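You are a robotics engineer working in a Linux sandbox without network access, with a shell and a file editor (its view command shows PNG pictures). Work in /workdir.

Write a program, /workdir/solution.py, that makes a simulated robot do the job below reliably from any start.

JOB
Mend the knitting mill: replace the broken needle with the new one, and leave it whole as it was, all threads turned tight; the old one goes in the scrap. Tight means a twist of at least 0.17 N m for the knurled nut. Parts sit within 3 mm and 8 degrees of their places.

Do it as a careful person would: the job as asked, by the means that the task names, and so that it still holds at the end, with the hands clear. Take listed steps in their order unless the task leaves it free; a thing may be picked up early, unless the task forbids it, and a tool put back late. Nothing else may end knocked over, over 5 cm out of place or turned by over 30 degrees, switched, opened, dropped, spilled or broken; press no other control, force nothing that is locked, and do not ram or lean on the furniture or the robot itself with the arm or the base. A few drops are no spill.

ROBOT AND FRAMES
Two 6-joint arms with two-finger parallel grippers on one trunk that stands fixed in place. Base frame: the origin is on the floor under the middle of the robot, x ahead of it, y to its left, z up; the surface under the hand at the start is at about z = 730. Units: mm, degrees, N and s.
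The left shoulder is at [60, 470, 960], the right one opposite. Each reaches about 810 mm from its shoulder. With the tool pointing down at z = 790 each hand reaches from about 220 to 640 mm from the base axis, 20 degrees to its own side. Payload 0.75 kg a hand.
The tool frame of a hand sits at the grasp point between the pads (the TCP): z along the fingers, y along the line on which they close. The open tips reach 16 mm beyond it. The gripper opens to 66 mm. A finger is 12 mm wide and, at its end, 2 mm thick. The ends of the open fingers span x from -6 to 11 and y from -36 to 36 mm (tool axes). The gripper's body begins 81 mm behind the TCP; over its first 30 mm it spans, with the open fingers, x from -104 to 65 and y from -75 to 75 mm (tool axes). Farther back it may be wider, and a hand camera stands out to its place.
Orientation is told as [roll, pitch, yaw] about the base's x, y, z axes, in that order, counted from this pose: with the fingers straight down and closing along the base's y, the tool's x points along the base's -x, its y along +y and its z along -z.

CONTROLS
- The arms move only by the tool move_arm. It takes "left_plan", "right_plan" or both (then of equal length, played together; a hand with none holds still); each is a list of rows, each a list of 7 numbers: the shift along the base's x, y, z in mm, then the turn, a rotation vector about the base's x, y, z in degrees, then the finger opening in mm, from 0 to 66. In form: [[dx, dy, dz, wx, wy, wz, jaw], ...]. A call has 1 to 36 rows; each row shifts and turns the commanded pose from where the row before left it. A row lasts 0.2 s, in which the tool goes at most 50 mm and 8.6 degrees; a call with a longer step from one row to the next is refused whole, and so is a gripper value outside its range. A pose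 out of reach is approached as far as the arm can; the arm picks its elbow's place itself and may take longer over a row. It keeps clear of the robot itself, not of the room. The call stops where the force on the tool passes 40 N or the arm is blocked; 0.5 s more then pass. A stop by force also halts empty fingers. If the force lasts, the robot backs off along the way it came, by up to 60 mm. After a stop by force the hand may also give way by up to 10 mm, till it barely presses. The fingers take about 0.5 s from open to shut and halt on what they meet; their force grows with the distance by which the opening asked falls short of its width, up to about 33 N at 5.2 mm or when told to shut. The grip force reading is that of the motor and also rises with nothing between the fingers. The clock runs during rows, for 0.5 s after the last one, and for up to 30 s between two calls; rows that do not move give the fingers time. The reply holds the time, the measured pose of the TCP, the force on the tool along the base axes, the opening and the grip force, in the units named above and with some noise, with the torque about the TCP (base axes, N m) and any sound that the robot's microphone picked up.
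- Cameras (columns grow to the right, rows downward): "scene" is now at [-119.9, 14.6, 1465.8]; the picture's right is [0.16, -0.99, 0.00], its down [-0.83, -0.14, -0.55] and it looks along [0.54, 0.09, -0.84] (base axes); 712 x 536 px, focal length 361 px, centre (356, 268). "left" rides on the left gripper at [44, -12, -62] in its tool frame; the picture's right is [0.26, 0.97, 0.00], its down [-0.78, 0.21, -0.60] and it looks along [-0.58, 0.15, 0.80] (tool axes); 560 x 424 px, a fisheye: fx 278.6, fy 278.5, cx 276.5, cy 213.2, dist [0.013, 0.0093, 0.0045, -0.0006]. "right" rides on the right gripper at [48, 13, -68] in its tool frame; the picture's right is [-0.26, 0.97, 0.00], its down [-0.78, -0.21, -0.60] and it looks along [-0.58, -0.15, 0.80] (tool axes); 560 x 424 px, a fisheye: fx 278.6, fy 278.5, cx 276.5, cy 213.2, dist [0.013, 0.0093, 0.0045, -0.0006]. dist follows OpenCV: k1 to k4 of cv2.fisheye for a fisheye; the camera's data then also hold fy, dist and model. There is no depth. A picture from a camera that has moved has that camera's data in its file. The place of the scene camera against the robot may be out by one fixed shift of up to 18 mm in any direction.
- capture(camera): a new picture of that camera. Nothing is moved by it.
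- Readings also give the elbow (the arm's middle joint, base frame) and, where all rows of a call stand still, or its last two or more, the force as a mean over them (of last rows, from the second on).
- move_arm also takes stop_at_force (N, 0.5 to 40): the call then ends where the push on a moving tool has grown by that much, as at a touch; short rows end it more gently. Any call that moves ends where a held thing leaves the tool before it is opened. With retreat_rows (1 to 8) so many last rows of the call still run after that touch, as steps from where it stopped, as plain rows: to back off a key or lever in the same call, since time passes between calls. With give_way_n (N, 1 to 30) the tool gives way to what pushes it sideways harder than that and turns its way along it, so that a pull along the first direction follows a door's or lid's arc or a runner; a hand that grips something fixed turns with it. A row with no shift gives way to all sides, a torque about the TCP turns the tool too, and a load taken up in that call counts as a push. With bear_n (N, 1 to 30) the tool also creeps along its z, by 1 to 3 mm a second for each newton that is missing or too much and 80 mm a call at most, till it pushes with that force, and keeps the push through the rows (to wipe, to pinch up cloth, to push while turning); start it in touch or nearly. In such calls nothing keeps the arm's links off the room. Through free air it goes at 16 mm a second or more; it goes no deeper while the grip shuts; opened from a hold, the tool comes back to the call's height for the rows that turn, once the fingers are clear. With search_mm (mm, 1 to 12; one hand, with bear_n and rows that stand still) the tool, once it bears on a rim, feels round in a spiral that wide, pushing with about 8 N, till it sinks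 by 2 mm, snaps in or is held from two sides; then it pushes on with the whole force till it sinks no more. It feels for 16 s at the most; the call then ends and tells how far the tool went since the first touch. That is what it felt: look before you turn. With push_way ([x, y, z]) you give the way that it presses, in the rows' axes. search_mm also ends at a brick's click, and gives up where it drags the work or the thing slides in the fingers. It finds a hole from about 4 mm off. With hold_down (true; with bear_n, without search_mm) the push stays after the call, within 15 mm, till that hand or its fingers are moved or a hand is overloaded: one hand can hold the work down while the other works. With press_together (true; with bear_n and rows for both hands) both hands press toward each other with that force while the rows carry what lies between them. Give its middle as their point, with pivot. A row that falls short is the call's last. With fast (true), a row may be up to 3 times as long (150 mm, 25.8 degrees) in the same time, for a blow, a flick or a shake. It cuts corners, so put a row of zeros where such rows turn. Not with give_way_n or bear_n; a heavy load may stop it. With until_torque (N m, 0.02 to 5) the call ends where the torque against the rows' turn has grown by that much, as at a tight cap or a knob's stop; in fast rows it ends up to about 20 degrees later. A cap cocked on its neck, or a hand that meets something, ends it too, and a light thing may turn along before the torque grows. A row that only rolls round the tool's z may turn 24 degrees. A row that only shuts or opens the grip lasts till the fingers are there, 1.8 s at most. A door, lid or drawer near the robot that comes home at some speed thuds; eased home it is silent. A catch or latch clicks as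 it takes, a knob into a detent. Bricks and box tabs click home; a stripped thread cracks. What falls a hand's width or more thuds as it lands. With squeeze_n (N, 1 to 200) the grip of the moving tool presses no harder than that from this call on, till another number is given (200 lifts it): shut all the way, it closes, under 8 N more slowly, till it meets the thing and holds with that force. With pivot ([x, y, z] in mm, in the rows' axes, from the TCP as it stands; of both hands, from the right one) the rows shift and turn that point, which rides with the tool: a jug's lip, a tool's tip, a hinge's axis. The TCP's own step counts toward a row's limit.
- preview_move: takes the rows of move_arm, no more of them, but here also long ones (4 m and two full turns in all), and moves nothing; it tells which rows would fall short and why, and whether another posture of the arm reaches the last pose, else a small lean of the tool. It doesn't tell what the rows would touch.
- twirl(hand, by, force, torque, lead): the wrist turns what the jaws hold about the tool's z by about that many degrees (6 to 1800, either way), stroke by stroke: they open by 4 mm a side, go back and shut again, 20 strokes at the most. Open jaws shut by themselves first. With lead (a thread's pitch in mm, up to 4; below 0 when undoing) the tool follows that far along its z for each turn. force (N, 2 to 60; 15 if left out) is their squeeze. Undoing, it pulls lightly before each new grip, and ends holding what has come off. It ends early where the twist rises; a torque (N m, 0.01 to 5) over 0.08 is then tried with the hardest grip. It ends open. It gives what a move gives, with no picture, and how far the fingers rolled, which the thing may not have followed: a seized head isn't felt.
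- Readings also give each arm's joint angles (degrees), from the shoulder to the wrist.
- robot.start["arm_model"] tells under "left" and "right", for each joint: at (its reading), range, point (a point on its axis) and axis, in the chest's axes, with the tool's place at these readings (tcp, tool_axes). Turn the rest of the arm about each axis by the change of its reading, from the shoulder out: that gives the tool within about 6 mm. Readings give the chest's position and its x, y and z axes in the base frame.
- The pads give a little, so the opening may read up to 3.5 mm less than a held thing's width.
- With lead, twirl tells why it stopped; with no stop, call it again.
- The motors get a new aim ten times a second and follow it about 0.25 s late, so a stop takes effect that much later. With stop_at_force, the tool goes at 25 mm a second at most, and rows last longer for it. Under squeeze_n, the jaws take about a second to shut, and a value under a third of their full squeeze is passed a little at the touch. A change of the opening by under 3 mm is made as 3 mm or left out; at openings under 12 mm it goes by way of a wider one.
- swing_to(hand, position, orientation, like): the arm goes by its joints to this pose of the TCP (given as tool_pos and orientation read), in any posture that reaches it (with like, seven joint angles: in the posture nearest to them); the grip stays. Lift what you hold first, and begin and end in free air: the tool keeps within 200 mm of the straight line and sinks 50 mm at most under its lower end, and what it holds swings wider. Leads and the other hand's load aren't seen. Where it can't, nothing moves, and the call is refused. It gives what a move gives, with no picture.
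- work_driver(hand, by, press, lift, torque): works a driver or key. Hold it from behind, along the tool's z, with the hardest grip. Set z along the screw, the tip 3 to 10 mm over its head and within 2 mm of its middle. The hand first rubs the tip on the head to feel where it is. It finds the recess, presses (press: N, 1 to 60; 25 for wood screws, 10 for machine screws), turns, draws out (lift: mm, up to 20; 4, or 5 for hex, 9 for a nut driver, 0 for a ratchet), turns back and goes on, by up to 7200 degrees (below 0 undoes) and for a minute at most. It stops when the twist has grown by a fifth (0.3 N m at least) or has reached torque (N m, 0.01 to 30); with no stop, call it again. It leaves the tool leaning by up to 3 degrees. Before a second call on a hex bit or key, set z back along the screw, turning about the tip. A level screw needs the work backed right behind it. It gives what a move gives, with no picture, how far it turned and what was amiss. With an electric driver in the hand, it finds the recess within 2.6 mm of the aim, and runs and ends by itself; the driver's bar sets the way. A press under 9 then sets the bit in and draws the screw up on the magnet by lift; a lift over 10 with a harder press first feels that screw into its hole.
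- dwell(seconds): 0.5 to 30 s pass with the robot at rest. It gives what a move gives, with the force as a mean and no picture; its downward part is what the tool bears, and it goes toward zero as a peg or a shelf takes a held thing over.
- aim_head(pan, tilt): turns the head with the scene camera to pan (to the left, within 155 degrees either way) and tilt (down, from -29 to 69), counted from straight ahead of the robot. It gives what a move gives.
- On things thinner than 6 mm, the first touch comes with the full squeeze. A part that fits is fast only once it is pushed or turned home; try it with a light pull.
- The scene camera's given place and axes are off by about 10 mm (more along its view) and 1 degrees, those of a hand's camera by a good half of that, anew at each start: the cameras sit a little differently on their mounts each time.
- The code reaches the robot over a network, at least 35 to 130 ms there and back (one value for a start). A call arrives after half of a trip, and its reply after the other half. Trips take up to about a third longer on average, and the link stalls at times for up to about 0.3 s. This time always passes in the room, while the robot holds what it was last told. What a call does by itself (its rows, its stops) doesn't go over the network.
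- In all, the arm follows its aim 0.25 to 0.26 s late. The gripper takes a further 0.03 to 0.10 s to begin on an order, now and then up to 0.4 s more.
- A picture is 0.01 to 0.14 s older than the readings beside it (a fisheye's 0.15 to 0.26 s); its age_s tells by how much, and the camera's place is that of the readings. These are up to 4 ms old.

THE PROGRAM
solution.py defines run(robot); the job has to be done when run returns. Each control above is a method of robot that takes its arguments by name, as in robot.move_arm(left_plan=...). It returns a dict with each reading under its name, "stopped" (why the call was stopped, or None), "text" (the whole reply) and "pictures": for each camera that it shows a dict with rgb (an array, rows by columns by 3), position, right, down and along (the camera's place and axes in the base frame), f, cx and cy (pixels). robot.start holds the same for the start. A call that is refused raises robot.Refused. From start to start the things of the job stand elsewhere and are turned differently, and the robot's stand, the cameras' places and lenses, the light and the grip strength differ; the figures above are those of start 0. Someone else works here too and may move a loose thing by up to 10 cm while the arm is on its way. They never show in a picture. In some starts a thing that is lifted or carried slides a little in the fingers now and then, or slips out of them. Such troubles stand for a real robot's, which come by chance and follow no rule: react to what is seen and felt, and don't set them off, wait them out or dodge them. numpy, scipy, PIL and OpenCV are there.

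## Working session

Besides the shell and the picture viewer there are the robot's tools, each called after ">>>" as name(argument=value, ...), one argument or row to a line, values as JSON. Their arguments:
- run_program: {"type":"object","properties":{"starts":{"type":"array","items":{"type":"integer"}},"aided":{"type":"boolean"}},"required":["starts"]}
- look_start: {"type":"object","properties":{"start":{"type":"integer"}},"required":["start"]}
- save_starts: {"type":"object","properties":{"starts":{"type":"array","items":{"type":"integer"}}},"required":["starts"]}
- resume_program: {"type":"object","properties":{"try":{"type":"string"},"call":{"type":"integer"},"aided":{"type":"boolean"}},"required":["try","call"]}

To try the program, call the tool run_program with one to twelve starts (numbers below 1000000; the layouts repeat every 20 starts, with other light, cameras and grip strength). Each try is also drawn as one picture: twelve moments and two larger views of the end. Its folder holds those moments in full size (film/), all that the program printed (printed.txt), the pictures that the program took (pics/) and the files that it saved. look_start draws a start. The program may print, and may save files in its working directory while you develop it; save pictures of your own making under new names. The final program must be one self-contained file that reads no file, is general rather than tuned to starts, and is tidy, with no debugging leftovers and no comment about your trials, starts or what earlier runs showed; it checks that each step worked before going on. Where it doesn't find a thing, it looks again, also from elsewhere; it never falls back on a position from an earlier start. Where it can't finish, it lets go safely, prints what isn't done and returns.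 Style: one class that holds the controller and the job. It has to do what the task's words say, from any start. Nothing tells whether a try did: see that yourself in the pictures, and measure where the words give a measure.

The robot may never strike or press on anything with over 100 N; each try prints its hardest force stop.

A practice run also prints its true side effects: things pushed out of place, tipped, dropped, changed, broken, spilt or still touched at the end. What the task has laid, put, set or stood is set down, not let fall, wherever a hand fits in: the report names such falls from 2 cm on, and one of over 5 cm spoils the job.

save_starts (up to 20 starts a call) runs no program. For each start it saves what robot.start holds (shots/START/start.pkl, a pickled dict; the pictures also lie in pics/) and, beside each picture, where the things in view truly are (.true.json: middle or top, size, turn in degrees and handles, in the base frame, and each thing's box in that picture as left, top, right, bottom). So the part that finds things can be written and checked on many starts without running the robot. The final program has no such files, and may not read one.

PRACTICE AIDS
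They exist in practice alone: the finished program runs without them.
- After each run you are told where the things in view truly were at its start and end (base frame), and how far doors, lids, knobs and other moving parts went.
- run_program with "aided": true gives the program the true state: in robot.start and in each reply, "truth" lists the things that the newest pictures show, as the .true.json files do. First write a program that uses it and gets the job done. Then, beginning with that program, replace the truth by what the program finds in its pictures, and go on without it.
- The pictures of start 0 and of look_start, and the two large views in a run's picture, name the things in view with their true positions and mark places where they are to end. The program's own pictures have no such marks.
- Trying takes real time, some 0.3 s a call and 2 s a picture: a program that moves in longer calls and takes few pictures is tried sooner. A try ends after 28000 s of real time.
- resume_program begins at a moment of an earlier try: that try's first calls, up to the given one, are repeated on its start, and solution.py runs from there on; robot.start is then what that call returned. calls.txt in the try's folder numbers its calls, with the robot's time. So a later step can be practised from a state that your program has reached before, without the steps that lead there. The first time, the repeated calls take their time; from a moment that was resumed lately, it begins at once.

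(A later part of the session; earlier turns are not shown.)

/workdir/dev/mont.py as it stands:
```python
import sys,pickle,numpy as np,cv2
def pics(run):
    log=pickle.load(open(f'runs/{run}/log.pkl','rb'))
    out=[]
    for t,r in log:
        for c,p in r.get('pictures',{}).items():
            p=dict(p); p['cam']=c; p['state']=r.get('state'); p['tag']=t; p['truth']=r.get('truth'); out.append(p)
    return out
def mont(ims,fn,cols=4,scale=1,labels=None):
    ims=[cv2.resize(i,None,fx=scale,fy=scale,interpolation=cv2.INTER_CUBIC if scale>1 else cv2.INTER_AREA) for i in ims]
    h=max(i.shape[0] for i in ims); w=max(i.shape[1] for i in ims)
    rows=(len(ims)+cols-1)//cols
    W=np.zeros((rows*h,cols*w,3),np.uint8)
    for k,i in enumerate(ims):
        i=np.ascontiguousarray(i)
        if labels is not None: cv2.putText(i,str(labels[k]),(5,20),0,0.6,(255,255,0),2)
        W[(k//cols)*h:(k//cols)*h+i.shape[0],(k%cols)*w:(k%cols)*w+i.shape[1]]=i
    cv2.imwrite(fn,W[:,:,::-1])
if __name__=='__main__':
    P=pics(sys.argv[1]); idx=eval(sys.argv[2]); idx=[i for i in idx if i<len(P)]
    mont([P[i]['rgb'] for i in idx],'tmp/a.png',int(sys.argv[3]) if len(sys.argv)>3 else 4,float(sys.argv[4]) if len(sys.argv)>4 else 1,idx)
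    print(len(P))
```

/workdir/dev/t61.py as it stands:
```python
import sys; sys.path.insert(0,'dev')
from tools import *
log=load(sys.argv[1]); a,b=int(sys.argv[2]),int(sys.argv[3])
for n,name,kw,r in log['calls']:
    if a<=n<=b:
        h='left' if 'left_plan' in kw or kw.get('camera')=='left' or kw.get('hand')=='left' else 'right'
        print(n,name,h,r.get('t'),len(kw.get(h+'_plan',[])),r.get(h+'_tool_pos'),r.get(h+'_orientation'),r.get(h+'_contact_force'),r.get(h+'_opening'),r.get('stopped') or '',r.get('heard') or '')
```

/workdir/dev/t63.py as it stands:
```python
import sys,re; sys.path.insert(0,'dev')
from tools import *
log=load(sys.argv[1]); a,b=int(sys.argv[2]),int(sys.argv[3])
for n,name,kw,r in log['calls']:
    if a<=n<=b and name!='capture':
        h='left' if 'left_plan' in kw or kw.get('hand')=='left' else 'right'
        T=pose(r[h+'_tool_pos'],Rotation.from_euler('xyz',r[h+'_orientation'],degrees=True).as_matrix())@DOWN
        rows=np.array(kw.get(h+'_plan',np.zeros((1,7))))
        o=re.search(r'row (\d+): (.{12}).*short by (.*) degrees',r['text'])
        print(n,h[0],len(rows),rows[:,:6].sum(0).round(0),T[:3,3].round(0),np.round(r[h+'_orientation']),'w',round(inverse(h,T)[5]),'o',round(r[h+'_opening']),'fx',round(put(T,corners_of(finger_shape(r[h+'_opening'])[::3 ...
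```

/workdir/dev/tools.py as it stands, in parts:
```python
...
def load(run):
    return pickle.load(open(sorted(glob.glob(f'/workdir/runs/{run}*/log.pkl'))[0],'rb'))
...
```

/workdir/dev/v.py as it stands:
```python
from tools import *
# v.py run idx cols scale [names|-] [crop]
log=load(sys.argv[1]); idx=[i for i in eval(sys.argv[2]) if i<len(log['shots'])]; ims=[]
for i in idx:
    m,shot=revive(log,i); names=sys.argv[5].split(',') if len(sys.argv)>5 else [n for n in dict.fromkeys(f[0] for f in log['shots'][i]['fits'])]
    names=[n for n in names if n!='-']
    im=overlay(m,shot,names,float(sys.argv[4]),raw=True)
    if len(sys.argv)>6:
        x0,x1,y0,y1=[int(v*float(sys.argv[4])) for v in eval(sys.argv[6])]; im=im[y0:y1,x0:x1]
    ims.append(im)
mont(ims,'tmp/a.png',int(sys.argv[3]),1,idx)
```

>>> run_program(
  starts=[312,313,314,315,316,317,318,319,322,327,331,342],
)

```text
start 312: the program ran to its end; ended at 908 s after 502 calls; force stops 0; side effects: none; picture: runs/037_start312/film.png
truly, at the start (base frame, mm): knitting mill middle [317.0, 43.0, 779.0], turned -89.0 degrees; needle middle [315.0, -11.0, 816.0], turned -89.0 degrees; needle middle [341.0, -3.0, 816.0], turned -59.0 degrees; needle middle [361.0, 17.0, 816.0], turned -29.0 degrees; needle middle [368.0, 44.0, 816.0], turned 1.0 degrees; needle middle [360.0, 71.0, 816.0], turned 31.0 degrees; needle middle [340.0, 90.0, 816.0], turned 61.0 degrees; needle middle [313.0, 97.0, 816.0], turned 91.0 degrees; needle middle [286.0, 89.0, 816.0], turned 121.0 degrees; needle middle [447.0, -171.0, 774.0], turned -80.0 degrees; needle middle [260.0, 42.0, 816.0], turned -179.0 degrees; needle middle [267.0, 15.0, 816.0], turned -149.0 degrees; needle middle [287.0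, -4.0, 816.0], turned -119.0 degrees; needle ring middle [314.0, 43.0, 828.0], turned -89.0 degrees; yarn guide middle [395.0, 44.0, 825.0], turned -89.0 degrees; knurled nut middle [313.0, 137.0, 830.0], turned -89.0 degrees
truly, at the end (base frame, mm): knitting mill middle [302.0, 58.0, 779.0], turned -80.0 degrees; needle middle [308.0, 4.0, 816.0], turned -80.0 degrees; needle middle [333.0, 16.0, 816.0], turned -51.0 degrees; needle middle [349.0, 39.0, 816.0], turned -20.0 degrees; needle middle [351.0, 67.0, 816.0], turned 10.0 degrees; needle middle [339.0, 92.0, 816.0], turned 40.0 degrees; needle middle [317.0, 108.0, 816.0], turned 70.0 degrees; needle middle [289.0, 110.0, 816.0], turned 100.0 degrees; needle middle [264.0, 98.0, 816.0], turned 130.0 degrees; needle middle [248.0, 75.0, 816.0], turned 160.0 degrees; needle middle [246.0, 48.0, 816.0], turned -170.0 degrees; needle middle [257.0, 23.0, 816.0], turned -140.0 degrees; needle middle [280.0, 6.0, 816.0], turned -110.0 degrees; needle ring middle [298.0, 57.0, 828.0], turned -80.0 degrees; yarn guide middle [379.0, 71.0, 825.0], turned -80.0 degrees; knurled nut middle [282.0, 150.0, 830.0], turned 10.0 degrees
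The mill is mended.

start 313: the program ran to its end; ended at 947 s after 505 calls; force stops 0; side effects: none; picture: runs/037_start313/film.png
truly, at the start (base frame, mm): knitting mill middle [312.0, 84.0, 779.0], turned -93.0 degrees; needle middle [306.0, 31.0, 816.0], turned -93.0 degrees; needle middle [334.0, 36.0, 816.0], turned -63.0 degrees; needle middle [354.0, 55.0, 816.0], turned -33.0 degrees; needle middle [363.0, 82.0, 816.0], turned -3.0 degrees; needle middle [357.0, 109.0, 816.0], turned 27.0 degrees; needle middle [338.0, 130.0, 816.0], turned 57.0 degrees; needle middle [312.0, 138.0, 816.0], turned 87.0 degrees; needle middle [284.0, 133.0, 816.0], turned 117.0 degrees; needle middle [525.0, -206.0, 774.0], turned -95.0 degrees; needle middle [255.0, 87.0, 816.0], turned 177.0 degrees; needle middle [261.0, 60.0, 816.0], turned -153.0 degrees; needle middle [280.0, 39.0, 816.0], turned -123.0 degrees; needle ring middle [309.0, 84.0, 828.0], turned -93.0 degrees; yarn guide middle [390.0, 80.0, 825.0], turned -93.0 degrees; knurled nut middle [314.0, 178.0, 830.0], turned -93.0 degrees
truly, at the end (base frame, mm): knitting mill middle [308.0, 78.0, 779.0], turned -98.0 degrees; needle middle [298.0, 25.0, 816.0], turned -98.0 degrees; needle middle [325.0, 28.0, 816.0], turned -68.0 degrees; needle middle [348.0, 45.0, 816.0], turned -38.0 degrees; needle middle [358.0, 71.0, 816.0], turned -8.0 degrees; needle middle [355.0, 98.0, 816.0], turned 22.0 degrees; needle middle [339.0, 121.0, 816.0], turned 52.0 degrees; needle middle [313.0, 132.0, 816.0], turned 82.0 degrees; needle middle [285.0, 128.0, 816.0], turned 112.0 degrees; needle middle [263.0, 111.0, 816.0], turned 142.0 degrees; needle middle [252.0, 86.0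, 816.0], turned 172.0 degrees; needle middle [255.0, 58.0, 816.0], turned -158.0 degrees; needle middle [272.0, 36.0, 816.0], turned -128.0 degrees; needle ring middle [306.0, 77.0, 828.0], turned -98.0 degrees; yarn guide middle [386.0, 67.0, 825.0], turned -98.0 degrees; knurled nut middle [318.0, 171.0, 830.0], turned -102.0 degrees
The mill is mended.

start 314: the program ran to its end; ended at 983 s after 563 calls; force stops 0; side effects: none; picture: runs/037_start314/film.png
truly, at the start (base frame, mm): knitting mill middle [303.0, 33.0, 779.0], turned -67.0 degrees; needle middle [321.0, -18.0, 816.0], turned -67.0 degrees; needle middle [343.0, -1.0, 816.0], turned -37.0 degrees; needle middle [354.0, 25.0, 816.0], turned -7.0 degrees; needle middle [350.0, 53.0, 816.0], turned 23.0 degrees; needle middle [333.0, 75.0, 816.0], turned 53.0 degrees; needle middle [307.0, 85.0, 816.0], turned 83.0 degrees; needle middle [279.0, 81.0, 816.0], turned 113.0 degrees; needle middle [257.0, 64.0, 816.0], turned 143.0 degrees; needle middle [520.0, -283.0, 774.0], turned -94.0 degrees; needle middle [250.0, 11.0, 816.0], turned -157.0 degrees; needle middle [268.0, -11.0, 816.0], turned -127.0 degrees; needle middle [293.0, -22.0, 816.0], turned -97.0 degrees; needle ring middle [300.0, 32.0, 828.0], turned -67.0 degrees; yarn guide middle [375.0, 63.0, 825.0], turned -67.0 degrees; knurled nut middle [264.0, 118.0, 830.0], turned -67.0 degrees
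truly, at the end (base frame, mm): knitting mill middle [306.0, 29.0, 779.0], turned -67.0 degrees; needle middle [324.0, -22.0, 816.0], turned -67.0 degrees; needle middle [346.0, -5.0, 816.0], turned -37.0 degrees; needle middle [356.0, 21.0, 816.0], turned -7.0 degrees; needle middle [353.0, 49.0, 816.0], turned 21.0 degrees; needle middle [336.0, 71.0, 816.0], turned 53.0 degrees; needle middle [310.0, 81.0, 816.0], turned 83.0 degrees; needle middle [283.0, 77.0, 816.0], turned 113.0 degrees; needle middle [261.0, 61.0, 816.0], turned 143.0 degrees; needle middle [250.0, 35.0, 816.0], turned 173.0 degrees; needle middle [254.0, 7.0, 816.0], turned -157.0 degrees; needle middle [271.0, -15.0, 816.0], turned -127.0 degrees; needle middle [297.0, -26.0, 816.0], turned -97.0 degrees; needle ring middle [304.0, 27.0, 828.0], turned -67.0 degrees; yarn guide middle [378.0, 59.0, 825.0], turned -66.0 degrees; knurled nut middle [267.0, 114.0, 830.0], turned 38.0 degrees
The mill is mended.

start 315: the program ran to its end; ended at 917 s after 506 calls; force stops 0; side effects: none; picture: runs/037_start315/film.png
truly, at the start (base frame, mm): knitting mill middle [328.0, -52.0, 779.0], turned -113.0 degrees; needle middle [305.0, -100.0, 816.0], turned -113.0 degrees; needle middle [332.0, -104.0, 816.0], turned -83.0 degrees; needle middle [358.0, -93.0, 816.0], turned -53.0 degrees; needle middle [375.0, -71.0, 816.0], turned -23.0 degrees; needle middle [379.0, -43.0, 816.0], turned 7.0 degrees; needle middle [368.0, -18.0, 816.0], turned 37.0 degrees; needle middle [346.0, 0.0, 816.0], turned 67.0 degrees; needle middle [319.0, 3.0, 816.0], turned 97.0 degrees; needle middle [484.0, -265.0, 774.0], turned -106.0 degrees; needle middle [276.0,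 -29.0, 816.0], turned 157.0 degrees; needle middle [272.0, -57.0, 816.0], turned -173.0 degrees; needle middle [282.0, -83.0, 816.0], turned -143.0 degrees; needle ring middle [325.0, -50.0, 828.0], turned -113.0 degrees; yarn guide middle [401.0, -82.0, 825.0], turned -113.0 degrees; knurled nut middle [362.0, 36.0, 830.0], turned -113.0 degrees
truly, at the end (base frame, mm): knitting mill middle [326.0, -53.0, 779.0], turned -106.0 degrees; needle middle [308.0, -104.0, 816.0], turned -106.0 degrees; needle middle [335.0, -105.0, 816.0], turned -76.0 degrees; needle middle [360.0, -91.0, 816.0], turned -46.0 degrees; needle middle [374.0, -67.0, 816.0], turned -16.0 degrees; needle middle [375.0, -39.0, 816.0], turned 14.0 degrees; needle middle [362.0, -15.0, 816.0], turned 44.0 degrees; needle middle [338.0, 0.0, 816.0], turned 74.0 degrees; needle middle [310.0, 0.0, 816.0], turned 104.0 degrees; needle middle [286.0, -14.0, 816.0], turned 134.0 degrees; needle middle [271.0, -37.0, 816.0], turned 164.0 degrees; needle middle [270.0, -65.0, 816.0], turned -166.0 degrees; needle middle [284.0, -90.0, 816.0], turned -136.0 degrees; needle ring middle [323.0, -53.0, 828.0], turned -106.0 degrees; yarn guide middle [401.0, -76.0, 825.0], turned -106.0 degrees; knurled nut middle [349.0, 38.0, 830.0], turned -10.0 degrees
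The mill is mended.

start 316: the program ran to its end; ended at 876 s after 488 calls; force stops 0; side effects: none; picture: runs/037_start316/film.png
truly, at the start (base frame, mm): knitting mill middle [315.0, -37.0, 779.0], turned -83.0 degrees; needle middle [318.0, -91.0, 816.0], turned -83.0 degrees; needle middle [344.0, -80.0, 816.0], turned -53.0 degrees; needle middle [361.0, -58.0, 816.0], turned -23.0 degrees; needle middle [365.0, -31.0, 816.0], turned 7.0 degrees; needle middle [355.0, -5.0, 816.0], turned 37.0 degrees; needle middle [333.0, 12.0, 816.0], turned 67.0 degrees; needle middle [305.0, 16.0, 816.0], turned 97.0 degrees; needle middle [279.0, 6.0, 816.0], turned 127.0 degrees; needle middle [505.0, -306.0, 774.0], turned -108.0 degrees; needle middle [258.0, -44.0, 816.0], turned -173.0 degrees; needle middle [269.0, -70.0, 816.0], turned -143.0 degrees; needle middle [290.0, -87.0, 816.0], turned -113.0 degrees; needle ring middle [312.0, -37.0, 828.0], turned -83.0 degrees; yarn guide middle [393.0, -27.0, 825.0], turned -83.0 degrees; knurled nut middle [300.0, 56.0, 830.0], turned -83.0 degrees
truly, at the end (base frame, mm): knitting mill middle [310.0, -36.0, 779.0], turned -86.0 degrees; needle middle [311.0, -90.0, 816.0], turned -86.0 degrees; needle middle [337.0, -81.0, 816.0], turned -56.0 degrees; needle middle [355.0, -60.0, 816.0], turned -26.0 degrees; needle middle [360.0, -32.0, 816.0], turned 4.0 degrees; needle middle [351.0, -6.0, 816.0], turned 34.0 degrees; needle middle [330.0, 12.0, 816.0], turned 64.0 degrees; needle middle [303.0, 18.0, 816.0], turned 94.0 degrees; needle middle [276.0, 8.0, 816.0], turned 124.0 degrees; needle middle [258.0, -12.0, 816.0], turned 154.0 degrees; needle middle [253.0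, -40.0, 816.0], turned -176.0 degrees; needle middle [262.0, -66.0, 816.0], turned -146.0 degrees; needle middle [283.0, -84.0, 816.0], turned -116.0 degrees; needle ring middle [306.0, -37.0, 828.0], turned -86.0 degrees; yarn guide middle [388.0, -30.0, 825.0], turned -86.0 degrees; knurled nut middle [300.0, 58.0, 830.0], turned 9.0 degrees
The mill is mended.

start 317: the program ran to its end; ended at 911 s after 498 calls; force stops 0; side effects: none; picture: runs/037_start317/film.png
truly, at the start (base frame, mm): knitting mill middle [323.0, -269.0, 779.0], turned -84.0 degrees; needle middle [326.0, -323.0, 816.0], turned -84.0 degrees; needle middle [352.0, -313.0, 816.0], turned -54.0 degrees; needle middle [369.0, -291.0, 816.0], turned -24.0 degrees; needle middle [374.0, -264.0, 816.0], turned 6.0 degrees; needle middle [364.0, -237.0, 816.0], turned 36.0 degrees; needle middle [342.0, -220.0, 816.0], turned 66.0 degrees; needle middle [314.0, -215.0, 816.0], turned 96.0 degrees; needle middle [288.0, -225.0, 816.0], turned 126.0 degrees; needle middle [527.0, -314.0, 774.0], turned -92.0 degrees; needle middle [266.0, -275.0, 816.0], turned -174.0 degrees; needle middle [276.0, -301.0, 816.0], turned -144.0 degrees; needle middle [298.0, -319.0, 816.0], turned -114.0 degrees; needle ring middle [320.0, -269.0, 828.0], turned -84.0 degrees; yarn guide middle [401.0, -261.0, 825.0], turned -84.0 degrees; knurled nut middle [310.0, -176.0, 830.0], turned -84.0 degrees
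truly, at the end (base frame, mm): knitting mill middle [319.0, -271.0, 779.0], turned -84.0 degrees; needle middle [321.0, -325.0, 816.0], turned -84.0 degrees; needle middle [347.0, -315.0, 816.0], turned -54.0 degrees; needle middle [365.0, -293.0, 816.0], turned -25.0 degrees; needle middle [369.0, -266.0, 816.0], turned 6.0 degrees; needle middle [359.0, -240.0, 816.0], turned 36.0 degrees; needle middle [337.0, -222.0, 816.0], turned 66.0 degrees; needle middle [310.0, -218.0, 816.0], turned 96.0 degrees; needle middle [284.0, -228.0, 816.0], turned 126.0 degrees; needle middle [267.0, -249.0, 816.0], turned 156.0 degrees; needle middle [262.0, -277.0, 816.0], turned -174.0 degrees; needle middle [272.0, -303.0, 816.0], turned -144.0 degrees; needle middle [294.0, -320.0, 816.0], turned -114.0 degrees; needle ring middle [316.0, -272.0, 828.0], turned -84.0 degrees; yarn guide middle [397.0, -263.0, 825.0], turned -84.0 degrees; knurled nut middle [306.0, -178.0, 830.0], turned -14.0 degrees
The mill is mended.

start 318: the program ran to its end; ended at 1119 s after 621 calls; force stops 0; side effects: none; picture: runs/037_start318/film.png
truly, at the start (base frame, mm): knitting mill middle [293.0, -32.0, 779.0], turned -53.0 degrees; needle middle [323.0, -77.0, 816.0], turned -53.0 degrees; needle middle [340.0, -55.0, 816.0], turned -23.0 degrees; needle middle [344.0, -27.0, 816.0], turned 7.0 degrees; needle middle [333.0, -1.0, 816.0], turned 37.0 degrees; needle middle [311.0, 16.0, 816.0], turned 67.0 degrees; needle middle [283.0, 20.0, 816.0], turned 97.0 degrees; needle middle [258.0, 9.0, 816.0], turned 127.0 degrees; needle middle [240.0, -13.0, 816.0], turned 157.0 degrees; needle middle [532.0, -215.0, 774.0], turned -79.0 degrees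; needle middle [247.0, -67.0, 816.0], turned -143.0 degrees; needle middle [269.0, -84.0, 816.0], turned -113.0 degrees; needle middle [297.0, -87.0, 816.0], turned -83.0 degrees; needle ring middle [290.0, -34.0, 828.0], turned -53.0 degrees; yarn guide middle [355.0, 15.0, 825.0], turned -53.0 degrees; knurled nut middle [233.0, 41.0, 830.0], turned -53.0 degrees
truly, at the end (base frame, mm): knitting mill middle [277.0, -74.0, 779.0], turned -66.0 degrees; needle middle [296.0, -124.0, 816.0], turned -66.0 degrees; needle middle [318.0, -107.0, 816.0], turned -36.0 degrees; needle middle [328.0, -81.0, 816.0], turned -6.0 degrees; needle middle [324.0, -54.0, 816.0], turned 24.0 degrees; needle middle [307.0, -32.0, 816.0], turned 54.0 degrees; needle middle [281.0, -22.0, 816.0], turned 84.0 degrees; needle middle [253.0, -26.0, 816.0], turned 113.0 degrees; needle middle [231.0, -44.0, 816.0], turned 144.0 degrees; needle middle [229.0, -70.0, 816.0], turned -6.0 degrees; needle middle [225.0, -97.0, 816.0], turned -158.0 degrees; needle middle [243.0, -119.0, 816.0], turned -126.0 degrees; needle middle [268.0, -129.0, 816.0], turned -96.0 degrees; needle ring middle [274.0, -76.0, 828.0], turned -66.0 degrees; yarn guide middle [349.0, -42.0, 825.0], turned -66.0 degrees; knurled nut middle [237.0, 11.0, 830.0], turned 148.0 degrees
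undo_nut: the mill has moved
undo_nut: the mill has moved
fit_needle: the new needle isn't where it was
do_up_nut: the left nut isn't where it was
The mill is mended.

start 319: the program ran to its end; ended at 1039 s after 569 calls; force stops 1, the hardest at 40 N; side effects: none; picture: runs/037_start319/film.png
truly, at the start (base frame, mm): knitting mill middle [392.0, 88.0, 779.0], turned -118.0 degrees; needle middle [364.0, 42.0, 816.0], turned -118.0 degrees; needle middle [391.0, 35.0, 816.0], turned -88.0 degrees; needle middle [418.0, 44.0, 816.0], turned -58.0 degrees; needle middle [437.0, 64.0, 816.0], turned -28.0 degrees; needle middle [435.0, 118.0, 816.0], turned 32.0 degrees; needle middle [415.0, 137.0, 816.0], turned 62.0 degrees; needle middle [387.0, 143.0, 816.0], turned 92.0 degrees; needle middle [494.0, -178.0, 774.0], turned -91.0 degrees; needle middle [342.0, 115.0, 816.0], turned 152.0 degrees; needle middle [335.0, 87.0, 816.0], turned -178.0 degrees; needle middle [344.0, 61.0, 816.0], turned -148.0 degrees; needle ring middle [389.0, 89.0, 828.0], turned -118.0 degrees; yarn guide middle [461.0, 51.0, 825.0], turned -118.0 degrees; knurled nut middle [433.0, 172.0, 830.0], turned -118.0 degrees; knurled nut middle [346.0, 6.0, 830.0], turned -118.0 degrees
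truly, at the end (base frame, mm): knitting mill middle [386.0, 91.0, 779.0], turned -114.0 degrees; needle middle [361.0, 43.0, 816.0], turned -114.0 degrees; needle middle [388.0, 39.0, 816.0], turned -84.0 degrees; needle middle [415.0, 49.0, 816.0], turned -54.0 degrees; needle middle [432.0, 70.0, 816.0], turned -24.0 degrees; needle middle [437.0, 98.0, 816.0], turned 6.0 degrees; needle middle [426.0, 124.0, 816.0], turned 36.0 degrees; needle middle [405.0, 141.0, 816.0], turned 66.0 degrees; needle middle [377.0, 146.0, 816.0], turned 96.0 degrees; needle middle [351.0, 136.0, 816.0], turned 126.0 degrees; needle middle [334.0, 114.0, 816.0], turned 156.0 degrees; needle middle [329.0, 87.0, 816.0], turned -174.0 degrees; needle middle [339.0, 61.0, 816.0], turned -144.0 degrees; needle ring middle [382.0, 91.0, 828.0], turned -114.0 degrees; yarn guide middle [457.0, 59.0, 825.0], turned -114.0 degrees; knurled nut middle [421.0, 178.0, 830.0], turned -22.0 degrees
fit_guide: the guide won't snap home
The mill is mended.

start 322: the program ran to its end; ended at 1008 s after 589 calls; force stops 0; side effects: none; picture: runs/037_start322/film.png
truly, at the start (base frame, mm): knitting mill middle [287.0, -87.0, 779.0], turned -39.0 degrees; needle middle [327.0, -124.0, 816.0], turned -39.0 degrees; needle middle [338.0, -98.0, 816.0], turned -9.0 degrees; needle middle [336.0, -70.0, 816.0], turned 21.0 degrees; needle middle [320.0, -48.0, 816.0], turned 51.0 degrees; needle middle [294.0, -36.0, 816.0], turned 81.0 degrees; needle middle [266.0, -39.0, 816.0], turned 111.0 degrees; needle middle [244.0, -55.0, 816.0], turned 141.0 degrees; needle middle [232.0, -80.0, 816.0], turned 171.0 degrees; needle middle [507.0, -274.0, 774.0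], turned -101.0 degrees; needle middle [251.0, -131.0, 816.0], turned -129.0 degrees; needle middle [276.0, -143.0, 816.0], turned -99.0 degrees; needle middle [304.0, -140.0, 816.0], turned -69.0 degrees; needle ring middle [285.0, -89.0, 828.0], turned -39.0 degrees; yarn guide middle [337.0, -26.0, 825.0], turned -39.0 degrees; knurled nut middle [213.0, -30.0, 830.0], turned -39.0 degrees
truly, at the end (base frame, mm): knitting mill middle [305.0, -96.0, 779.0], turned -45.0 degrees; needle middle [340.0, -137.0, 816.0], turned -45.0 degrees; needle middle [354.0, -113.0, 816.0], turned -15.0 degrees; needle middle [354.0, -85.0, 816.0], turned 15.0 degrees; needle middle [341.0, -60.0, 816.0], turned 45.0 degrees; needle middle [316.0, -46.0, 816.0], turned 75.0 degrees; needle middle [289.0, -47.0, 816.0], turned 105.0 degrees; needle middle [265.0, -60.0, 816.0], turned 135.0 degrees; needle middle [251.0, -84.0, 816.0], turned 165.0 degrees; needle middle [250.0, -112.0, 816.0], turned -165.0 degrees; needle middle [264.0, -136.0, 816.0], turned -135.0 degrees; needle middle [288.0, -150.0, 816.0], turned -105.0 degrees; needle middle [316.0, -151.0, 816.0], turned -75.0 degrees; needle ring middle [302.0, -98.0, 828.0], turned -45.0 degrees; yarn guide middle [360.0, -41.0, 825.0], turned -45.0 degrees; knurled nut middle [236.0, -32.0, 830.0], turned 29.0 degrees
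The mill is mended.

start 327: the program ran to its end; ended at 938 s after 544 calls; force stops 0; side effects: none; picture: runs/037_start327/film.png
truly, at the start (base frame, mm): knitting mill middle [372.0, -77.0, 779.0], turned -85.0 degrees; needle middle [373.0, -132.0, 816.0], turned -85.0 degrees; needle middle [399.0, -122.0, 816.0], turned -55.0 degrees; needle middle [417.0, -100.0, 816.0], turned -25.0 degrees; needle middle [422.0, -73.0, 816.0], turned 5.0 degrees; needle middle [413.0, -47.0, 816.0], turned 35.0 degrees; needle middle [391.0, -29.0, 816.0], turned 65.0 degrees; needle middle [364.0, -24.0, 816.0], turned 95.0 degrees; needle middle [337.0, -34.0, 816.0], turned 125.0 degrees; needle middle [478.0, -307.0, 774.0], turned -95.0 degrees; needle middle [315.0, -82.0, 816.0], turned -175.0 degrees; needle middle [324.0, -109.0, 816.0], turned -145.0 degrees; needle middle [346.0, -127.0, 816.0], turned -115.0 degrees; needle ring middle [368.0, -78.0, 828.0], turned -85.0 degrees; yarn guide middle [450.0, -71.0, 825.0], turned -85.0 degrees; knurled nut middle [360.0, 16.0, 830.0], turned -85.0 degrees
truly, at the end (base frame, mm): knitting mill middle [370.0, -82.0, 779.0], turned -85.0 degrees; needle middle [371.0, -136.0, 816.0], turned -85.0 degrees; needle middle [398.0, -126.0, 816.0], turned -55.0 degrees; needle middle [416.0, -105.0, 816.0], turned -26.0 degrees; needle middle [421.0, -78.0, 816.0], turned 5.0 degrees; needle middle [411.0, -51.0, 816.0], turned 35.0 degrees; needle middle [390.0, -33.0, 816.0], turned 65.0 degrees; needle middle [363.0, -28.0, 816.0], turned 95.0 degrees; needle middle [337.0, -38.0, 816.0], turned 124.0 degrees; needle middle [318.0, -59.0, 816.0], turned 155.0 degrees; needle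 middle [313.0, -86.0, 816.0], turned -175.0 degrees; needle middle [323.0, -113.0, 816.0], turned -145.0 degrees; needle middle [344.0, -130.0, 816.0], turned -115.0 degrees; needle ring middle [367.0, -82.0, 828.0], turned -85.0 degrees; yarn guide middle [448.0, -75.0, 825.0], turned -85.0 degrees; knurled nut middle [360.0, 12.0, 830.0], turned 0.0 degrees
The mill is mended.

start 331: the program ran to its end; ended at 962 s after 530 calls; force stops 0; side effects: none; picture: runs/037_start331/film.png
truly, at the start (base frame, mm): knitting mill middle [303.0, -30.0, 779.0], turned -67.0 degrees; needle middle [321.0, -81.0, 816.0], turned -67.0 degrees; needle middle [343.0, -64.0, 816.0], turned -37.0 degrees; needle middle [353.0, -38.0, 816.0], turned -7.0 degrees; needle middle [349.0, -10.0, 816.0], turned 23.0 degrees; needle middle [332.0, 11.0, 816.0], turned 53.0 degrees; needle middle [306.0, 22.0, 816.0], turned 83.0 degrees; needle middle [279.0, 18.0, 816.0], turned 113.0 degrees; needle middle [257.0, 1.0, 816.0], turned 143.0 degrees; needle middle [488.0, -229.0, 774.0], turned -91.0 degrees; needle middle [250.0, -53.0, 816.0], turned -157.0 degrees; needle middle [267.0, -75.0, 816.0], turned -127.0 degrees; needle middle [293.0, -85.0, 816.0], turned -97.0 degrees; needle ring middle [300.0, -32.0, 828.0], turned -67.0 degrees; yarn guide middle [375.0, 0.0, 825.0], turned -67.0 degrees; knurled nut middle [263.0, 55.0, 830.0], turned -67.0 degrees
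truly, at the end (base frame, mm): knitting mill middle [304.0, -37.0, 779.0], turned -66.0 degrees; needle middle [323.0, -87.0, 816.0], turned -66.0 degrees; needle middle [345.0, -70.0, 816.0], turned -36.0 degrees; needle middle [355.0, -44.0, 816.0], turned -6.0 degrees; needle middle [350.0, -16.0, 816.0], turned 24.0 degrees; needle middle [333.0, 6.0, 816.0], turned 54.0 degrees; needle middle [307.0, 16.0, 816.0], turned 84.0 degrees; needle middle [279.0, 11.0, 816.0], turned 114.0 degrees; needle middle [258.0, -6.0, 816.0], turned 144.0 degrees; needle middle [247.0, -32.0, 816.0], turned 174.0 degrees; needle middle [252.0, -60.0, 816.0], turned -156.0 degrees; needle middle [270.0, -81.0, 816.0], turned -126.0 degrees; needle middle [296.0, -92.0, 816.0], turned -96.0 degrees; needle ring middle [302.0, -38.0, 828.0], turned -66.0 degrees; yarn guide middle [376.0, -5.0, 825.0], turned -66.0 degrees; knurled nut middle [263.0, 48.0, 830.0], turned -51.0 degrees
do_up_nut: the left nut isn't where it was
The mill is mended.

start 342: the program ran to its end; ended at 930 s after 529 calls; force stops 0; side effects: none; picture: runs/037_start342/film.png
truly, at the start (base frame, mm): knitting mill middle [287.0, -87.0, 779.0], turned -39.0 degrees; needle middle [327.0, -124.0, 816.0], turned -39.0 degrees; needle middle [338.0, -98.0, 816.0], turned -9.0 degrees; needle middle [336.0, -70.0, 816.0], turned 21.0 degrees; needle middle [320.0, -48.0, 816.0], turned 51.0 degrees; needle middle [294.0, -36.0, 816.0], turned 81.0 degrees; needle middle [266.0, -39.0, 816.0], turned 111.0 degrees; needle middle [244.0, -55.0, 816.0], turned 141.0 degrees; needle middle [232.0, -80.0, 816.0], turned 171.0 degrees; needle middle [507.0, -274.0, 774.0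], turned -101.0 degrees; needle middle [251.0, -131.0, 816.0], turned -129.0 degrees; needle middle [276.0, -143.0, 816.0], turned -99.0 degrees; needle middle [304.0, -140.0, 816.0], turned -69.0 degrees; needle ring middle [285.0, -89.0, 828.0], turned -39.0 degrees; yarn guide middle [337.0, -26.0, 825.0], turned -39.0 degrees; knurled nut middle [213.0, -30.0, 830.0], turned -39.0 degrees
truly, at the end (base frame, mm): knitting mill middle [299.0, -84.0, 779.0], turned -49.0 degrees; needle middle [332.0, -127.0, 816.0], turned -49.0 degrees; needle middle [348.0, -104.0, 816.0], turned -19.0 degrees; needle middle [349.0, -76.0, 816.0], turned 11.0 degrees; needle middle [337.0, -51.0, 816.0], turned 41.0 degrees; needle middle [314.0, -35.0, 816.0], turned 71.0 degrees; needle middle [286.0, -33.0, 816.0], turned 101.0 degrees; needle middle [262.0, -45.0, 816.0], turned 131.0 degrees; needle middle [246.0, -68.0, 816.0], turned 161.0 degrees; needle middle [244.0, -96.0, 816.0], turned -170.0 degrees; needle middle [256.0, -121.0, 816.0], turned -139.0 degrees; needle middle [279.0, -137.0, 816.0], turned -109.0 degrees; needle middle [307.0, -139.0, 816.0], turned -79.0 degrees; needle ring middle [297.0, -85.0, 828.0], turned -49.0 degrees; yarn guide middle [358.0, -33.0, 825.0], turned -49.0 degrees; knurled nut middle [235.0, -15.0, 830.0], turned 1.0 degrees
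The mill is mended.
```

```bash
cd /workdir && rm -rf runs/037_*/pics; awk '/mark turn_guide/,/mark undo_nut left/' runs/037_start318/notes.txt | grep -v "tray\|stand" | cut -c1-170; echo ...; awk '/mark scrap_needle/,/mark fit_needle/' runs/037_start318/notes.txt | cut -c1-170
```

```text
 62  238 == mark turn_guide_aside guide t 121.2
 64  241 pic 14 left mill True 0.77 0.7 [-1.3 -0.8  0.3 -0.   0.  -0. ]
 68  262 pic 15 left mill True 0.8 0.49 [-32.6   2.7   0.1  -0.1  -0.1   3.8]
 68  262 TROUBLE Trouble('the mill has moved') ['undo_nut', 'regrip']
 68  262 == mark trouble t 130.7
 73  280 pic 16 scene mill True 0.77 0.74 [-0.5 -1.6  0.3  0.1 -0.1  0.9]
 75  286 pic 17 left mill True 0.78 0.71 [ 2.7 -2.1  0.5 -0.  -0.   1.6]
 75  286 pic 17 left left nut True 0.89 0.66 [-0.4 -0.1 -0.7 -0.1 -0.3  0. ]
 75  286 == mark recovered t 151.3
 75  286 grip left left nut [  0.   0.  24.  -0.  -0. -60.] [-72.  32.  85.   0.  63. -53.]
 77  291 pic 18 left mill True 0.71 0.63 [ 2.2  1.1  0.3 -0.1  0.  -0.1]
 86  326 pic 19 left mill True 0.82 0.66 [-12.6   6.2   0.2  -0.    0.   -9.4]
 88  329 pic 20 left mill True 0.76 0.72 [-0.4 -0.6 -0.1  0.1 -0.  -0. ]
 92  345 pic 21 left mill True 0.82 0.55 [-18.8   3.1  -0.4   0.   -0.1   9.6]
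 92  345 TROUBLE Trouble('the mill has moved') ['undo_nut', 'regrip']
 92  345 == mark trouble t 182.3
 97  362 pic 22 scene mill True 0.78 0.73 [-0.9 -0.6  0.   0.  -0.1  0.5]
 99  367 pic 23 left mill True 0.8 0.75 [ 2.7 -2.2  0.6 -0.   0.   2. ]
 99  367 pic 23 left left nut True 0.89 1.03 [-0.3  0.1  0.6 -0.2 -0.2 -0. ]
 99  367 == mark recovered t 201.9
 99  367 grip left left nut [  0.   0.  24.  -0.  -0. -60.] [-73.  34.  82.   1.  64. -57.]
101  371 pic 24 left mill True 0.7 0.62 [ 0.7  0.5 -0.  -0.1  0.   0. ]
110  401 pic 25 left mill True 0.79 0.63 [-16.    7.9  -0.3   0.   -0.   -6.9]
113  409 pic 26 right mill True 0.9 0.75 [-3.3  0.1 -0.8 -0.3 -0.  -0.1]
117  414 pic 27 right mill True 0.74 0.68 [-0.5 -0.   0.1 -0.1  0.  -0. ]
119  432   roll at [ -1.8  94.8 113.4] 21.6 -165:-0.13
122  439 pic 28 right mill True 0.78 0.67 [-0.3  0.3 -0.1 -0.   0.   0.5]
126  457   roll at [ -0.3  94.2 116.3] 21.6 -165:-0.09
129  463 pic 29 right mill True 0.81 0.71 [ 0.3  0.1 -0.  -0.   0.   0. ]
132  479   roll at [  0.2  94.7 116.6] 21.6 -164:-0.11
135  488 pic 30 right mill True 0.8 0.69 [-0.4  0.4 -0.  -0.   0.  -0.4]
138  504   roll at [ -0.9  93.6 117.6] 21.6 -164:-0.10
141  509 pic 31 right mill True 0.8 0.68 [-0.1  0.1  0.   0.  -0.   0. ]
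143  525   roll at [ -1.3  93.4 118.3] 21.6 -165:-0.03
146  530 pic 32 right mill True 0.81 0.73 [-0.4 -0.2 -0.  -0.   0.   0.1]
149  545   roll at [  0.8  94.9 119.4] 21.6 -164:-0.05
152  554 pic 33 right mill True 0.8 0.69 [ 0.   0.2 -0.  -0.   0.  -0.3]
156  570   roll at [  1.8  94.7 120.6] 21.6 -165:-0.03
157  572   draw -0.0 [-0.1 -0.3  4.9 -0.  -0.  -0. ] [0.2, 0.3, -8.6] 21.6
158  573   draw -0.0 [-0.1 -0.3  9.5 -0.1  0.  -0. ] [0.7, -2.3, -9.3] 21.6
161  584 pic 34 right left nut True 1.0 0.58 [ 0.6  0.3 -0.3  0.2 -0.4  0. ]
162  586 sink left nut (-2, 0) [-0.9 -1.2  6.6 -0.3  0.3 -0.3]
163  588   sink 0.0 [ 0.9 -0.6  1.  -0.1 -0.2 -0.4] [-2.4, -2.4, 8.9]
164  589   sink 0.0 [ 1.1  2.5  1.1  0.4 -0.3 -0.3] [-10.8, -8.6, 9.0]
168  594 pic 35 right left nut True 0.87 0.75 [-0.4  0.6  0.1  0.  -0.   0. ]
168  594 == mark undo_nut left nut t 340.9
...
270  899 == mark scrap_needle old needle t 533.6
273  908 pic 54 right stand True 0.89 0.85 [ 9.8 -3.5  0.7 -0.1 -0.   1.3]
273  908 grip right new needle [  0.  -1.  60.  -6.  -6. -90.] [29. 43. 75. -3. 54. 21.]
275  911 pic 55 right stand True 0.85 0.72 [-0.4 -0.1 -0.3  0.   0.  -0.1]
279  917   draw -0.0 [ 0.7 -0.9  4.  -0.3  0.2  0.1] [5.1, 2.5, -6.3] 7.0
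280  918   draw -0.0 [-1.6 -0.8 12.7 -0.2  0.5  0. ] [5.8, 3.5, -6.8] 7.0
281  920   draw -0.0 [ 1.  -0.3 22.2 -0.3  0.1  0.4] [-1.3, -0.7, -8.5] 7.0
282  921   draw -0.0 [ 0.7  0.2 28.1 -0.  -0.   0. ] [16.3, 8.1, -5.1] 7.0
285  933 pic 56 right mill True 0.84 0.71 [-3.1 -1.3 -1.5 -0.   0.2 -2.8]
285  933 pic 56 right new needle False 0.45 0.22 [ 0.  0. -0.  0. -0.  0.]
285  933 TROUBLE Trouble("the new needle isn't where it was") ['fit_needle', 'seat', 'enter', 'look']
285  933 == mark trouble t 565.1
286  935   draw -0.0 [ 1.3  0.6 55.1  0.  -0.3 -0.1] [0.3, -0.9, -8.0] 7.0
287  936   draw -0.0 [-0.   1.4 66.4  0.1 -0.1  0.3] [-1.1, -1.5, -7.7] 7.0
288  938   draw -0.0 [ 1.2  1.5 77.8  0.1 -0.3 -0.1] [0.6, -0.2, -9.2] 7.0
289  939   draw -0.0 [ 0.9  1.  83.4 -0.1 -0.2 -0. ] [-1.2, 0.2, -8.9] 7.0
291  947 pic 57 scene mill True 0.76 0.66 [-2.3 -2.   0.1 -0.  -0.  -0.9]
291  947 pic 57 scene tray True 0.81 0.97 [  2.3 -12.7  -0.3   0.    0.    1. ]
291  947 pic 57 scene stand True 0.82 1.04 [-8.5  0.6 -0.1  0.  -0.   0.3]
291  947 == mark recovered t 575.7
293  955 pic 58 right mill True 0.87 0.71 [ 0.2  0.  -0.2  0.  -0.  -0.1]
293  956 pic 58 right new needle True 0.5 0.31 [ 1.1  3.   0.4  4.2 -0.7 -0.3]
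295  959 pic 59 right mill True 0.85 0.71 [ 0.1  0.2 -0.  -0.  -0.   0. ]
295  959 pic 59 right new needle True 0.56 0.37 [ 0.1 -0.1 -0.  -0.  -0.1 -0. ]
298  964 sink new needle (22, 2, 28) [-0.5  0.4 31.6  0.1 -0.   0.1]
299  966   sink 0.0 [-0.6 -1.3 27.6 -0.2  0.   0.1] [3.7, 5.1, 11.9]
300  969   sink 0.0 [-1.1 -2.8 27.6 -0.6  0.2 -0.1] [1.8, 2.5, 12.9]
301  972   sink 2.0 [-1.5 -3.3 27.6 -0.8  0.4 -0.2] [3.8, 7.2, 18.6]
303  975 pic 60 right mill True 0.86 0.71 [-0.  -0.1 -0.  -0.  -0.  -0. ]
303  976 pic 60 right new needle True 0.53 0.37 [ 0.2 -0.1  0.8 -0.1 -0.2  0.2]
303  976 sink new needle (22, 2, 28) [-0.3  0.1 30.6  0.1 -0.1  0.1]
304  978   sink 0.0 [-1.8 -2.8 28.3 -0.5  0.3  0.2] [1.7, 1.1, 12.1]
305  982   sink 0.0 [-2.1 -4.9 28.1 -1.1  0.6  0.1] [4.4, 6.9, 16.2]
306  984   sink 2.0 [-2.2 -4.9 28.1 -1.1  0.6 -0.1] [4.4, 9.0, 18.5]
308  988 pic 61 right mill True 0.84 0.72 [ 0.  0. -0. -0.  0. -0.]
308  988 pic 61 right new needle True 0.49 0.35 [-0.5 -0.6  0.8 -0.5  0.4  1.1]
311  993 sink new needle (22, 2, 28) [ 0.  -0.7 33.1 -0.2  0.   0.1]
312  995   sink 0.0 [-0.4 -0.5 27.5  0.1 -0.1 -0.1] [0.5, 2.7, 6.7]
313  997   sink 0.0 [ 0.1 -0.9 26.6 -0.2 -0.2 -0.3] [-0.4, 0.1, 11.0]
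314 1000   sink 2.0 [ 0.7 -0.1 19.9  0.1 -0.2  0. ] [2.5, 3.7, 4.9]
314 1000 sink new needle (1, 4, 28) [ 0.3  0.5 19.9  0.1 -0.2  0. ]
315 1004   sink 0.0 [-0.1  0.1 13.7 -0.1  0.2 -0. ] [1.5, 2.4, 6.0]
316 1007   sink 0.0 [-0.4  0.   6.8 -0.1  0.1  0. ] [-0.6, 3.1, 4.5]
317 1010   sink 0.0 [-0.4  0.2  1.1 -0.  -0.  -0.1] [-0.1, 2.0, 7.5]
321 1018 pic 62 right mill True 0.78 0.67 [-0.1 -0.   0.  -0.  -0.   0. ]
321 1018 pic 62 right new needle True 0.37 0.39 [ 0.4 -0.1  0.2 -0.1  0.5 -0.1]
321 1018 == mark fit_needle new needle t 614.3
```

```bash
cd /workdir && head -14 runs/037_start318/notes.txt | cut -c1-150; python dev/t63.py 037_start318 62 69;  python dev/t61.py 037_start318 63 67 | cut -c1-150; python - <<'E'
import sys; sys.path.insert(0,'/workdir/dev')
from tools import *
log=load('037_start318')
for i in (6,14,15,21,33,54): 
    s=log['shots'][i]['after']; print(i,s['arms']['left'].offset,s['arms']['right'].offset)
print([(f[0],round(f[2],2)) for f in log['shots'][54]['fits']])
E
python dev/v.py 037_start318 "[14,15,21,54,55,56]" 3 1
```

```text
  1    1 pic 0 left left True 0.85 0.48 [-0.5 -1.4 -2.7 -0.2 -0.3 -1. ]
  2    2 pic 1 right right True 0.99 0.7 [-0.3  0.6  2.4 -0.1  0.8  0.4]
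  9   13 pic 2 scene spot mill True [298. -35. 730.  -0.   0.  36.]
  9   14 pic 2 scene spot tray True [498. 266. 730.   0.  -0.  73.]
  9   15 pic 2 scene spot stand True [ 537. -217.  730.    0.    0.   99.]
 11   21 pic 3 left left True 0.85 0.35 [ 0.1  0.8  0.2  0.1 -0.  -0. ]
 11   22 pic 3 left mill True 0.81 0.72 [-15.7  10.6  -4.5   1.5   3.9   3.9]
 13   27 pic 4 left left True 0.88 0.5 [-0.1 -0.   0.1 -0.1 -0.  -0.1]
 13   28 pic 4 left mill True 0.82 0.77 [ 2.7  1.4 -0.3 -0.2 -0.  -0. ]
 16   36 pic 5 right right True 0.87 0.69 [-0.  0.  0. -0.  0. -0.]
 16   36 pic 5 right mill True 0.88 0.83 [-19.4   2.8  -1.5   0.9   1.5  -1.6]
 18   42 pic 6 right right True 0.85 0.55 [-0.  0.  0.  0. -0.  0.]
 18   42 pic 6 right mill True 0.84 0.77 [-0.5 -1.3  0.  -0.2  0.  -0.1]
 20   47 == mark survey old needle t 46.3
63 l 10 [-131.   20.  -46.   10.    6.   -1.] [241.  46. 887.] [ -3.   1. -50.] w -14 o 38 fx 197 px 169 
65 l 8 [ -1.   1. -46.   0.   0.   0.] [239.  48. 841.] [ -3.   2. -50.] w -14 o 38 fx 195 px 168 
66 l 4 [0. 0. 0. 0. 0. 0.] [239.  48. 841.] [ -3.   2. -50.] w -14 o 38 fx 195 px 168 
67 l 10 [   0.    0.    0.  -11.   -3. -178.] [243.  51. 837.] [  3.  -2. 132.] w 165 o 38 fx 200 px 161 
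69 l 4 [0. 0. 0. 0. 0. 0.] [244.  52. 837.] [  3.  -2. 132.] w 165 o 47 fx 198 px 162 
63 move_arm left 124.3 10 [241.1, 46.0, 887.0] [-3.3, 1.3, -50.0] [1.9, -1.3, 4.5] 37.8  
64 capture left None 0 None None None None  
65 move_arm left 126.8 8 [239.4, 47.7, 841.0] [-3.0, 1.5, -49.7] [2.7, -2.6, 5.8] 37.8  
66 move_arm left 128.2 4 [239.4, 47.7, 841.0] [-3.0, 1.5, -49.7] [2.2, -3.0, 4.7] 37.8  
67 move_arm left 130.7 10 [243.2, 50.8, 836.6] [2.8, -2.2, 132.0] [3.1, 1.7, 2.9] 37.5  
6 [-1.65  0.23 -1.2   3.87  0.23  1.16] [ 0.24  0.66 -1.46 -1.29 -0.24 -1.6 ]
14 [-1.64  0.45 -1.76  4.    0.44  0.89] [ 0.57 -0.23  0.2  -1.63 -0.88 -1.43]
15 [-1.6   0.48 -1.82  3.94  0.52  0.96] [ 0.57 -0.23  0.19 -1.63 -0.89 -1.42]
21 [-1.53  0.61 -1.95  3.82  0.48  0.99] [ 0.61 -0.19  0.14 -1.64 -0.89 -1.39]
33 [-1.91  0.84 -2.31  3.82  0.62  0.86] [ 0.38 -0.42  0.22 -1.34 -0.98 -1.6 ]
54 [-1.85  0.81 -2.13  3.6   0.71  0.96] [ 0.41 -0.18  0.23 -1.52 -0.84 -1.59]
[('stand', np.float64(0.4)), ('stand', np.float64(0.3)), ('stand', np.float64(0.89)), ('stand', np.float64(0.89))]
```

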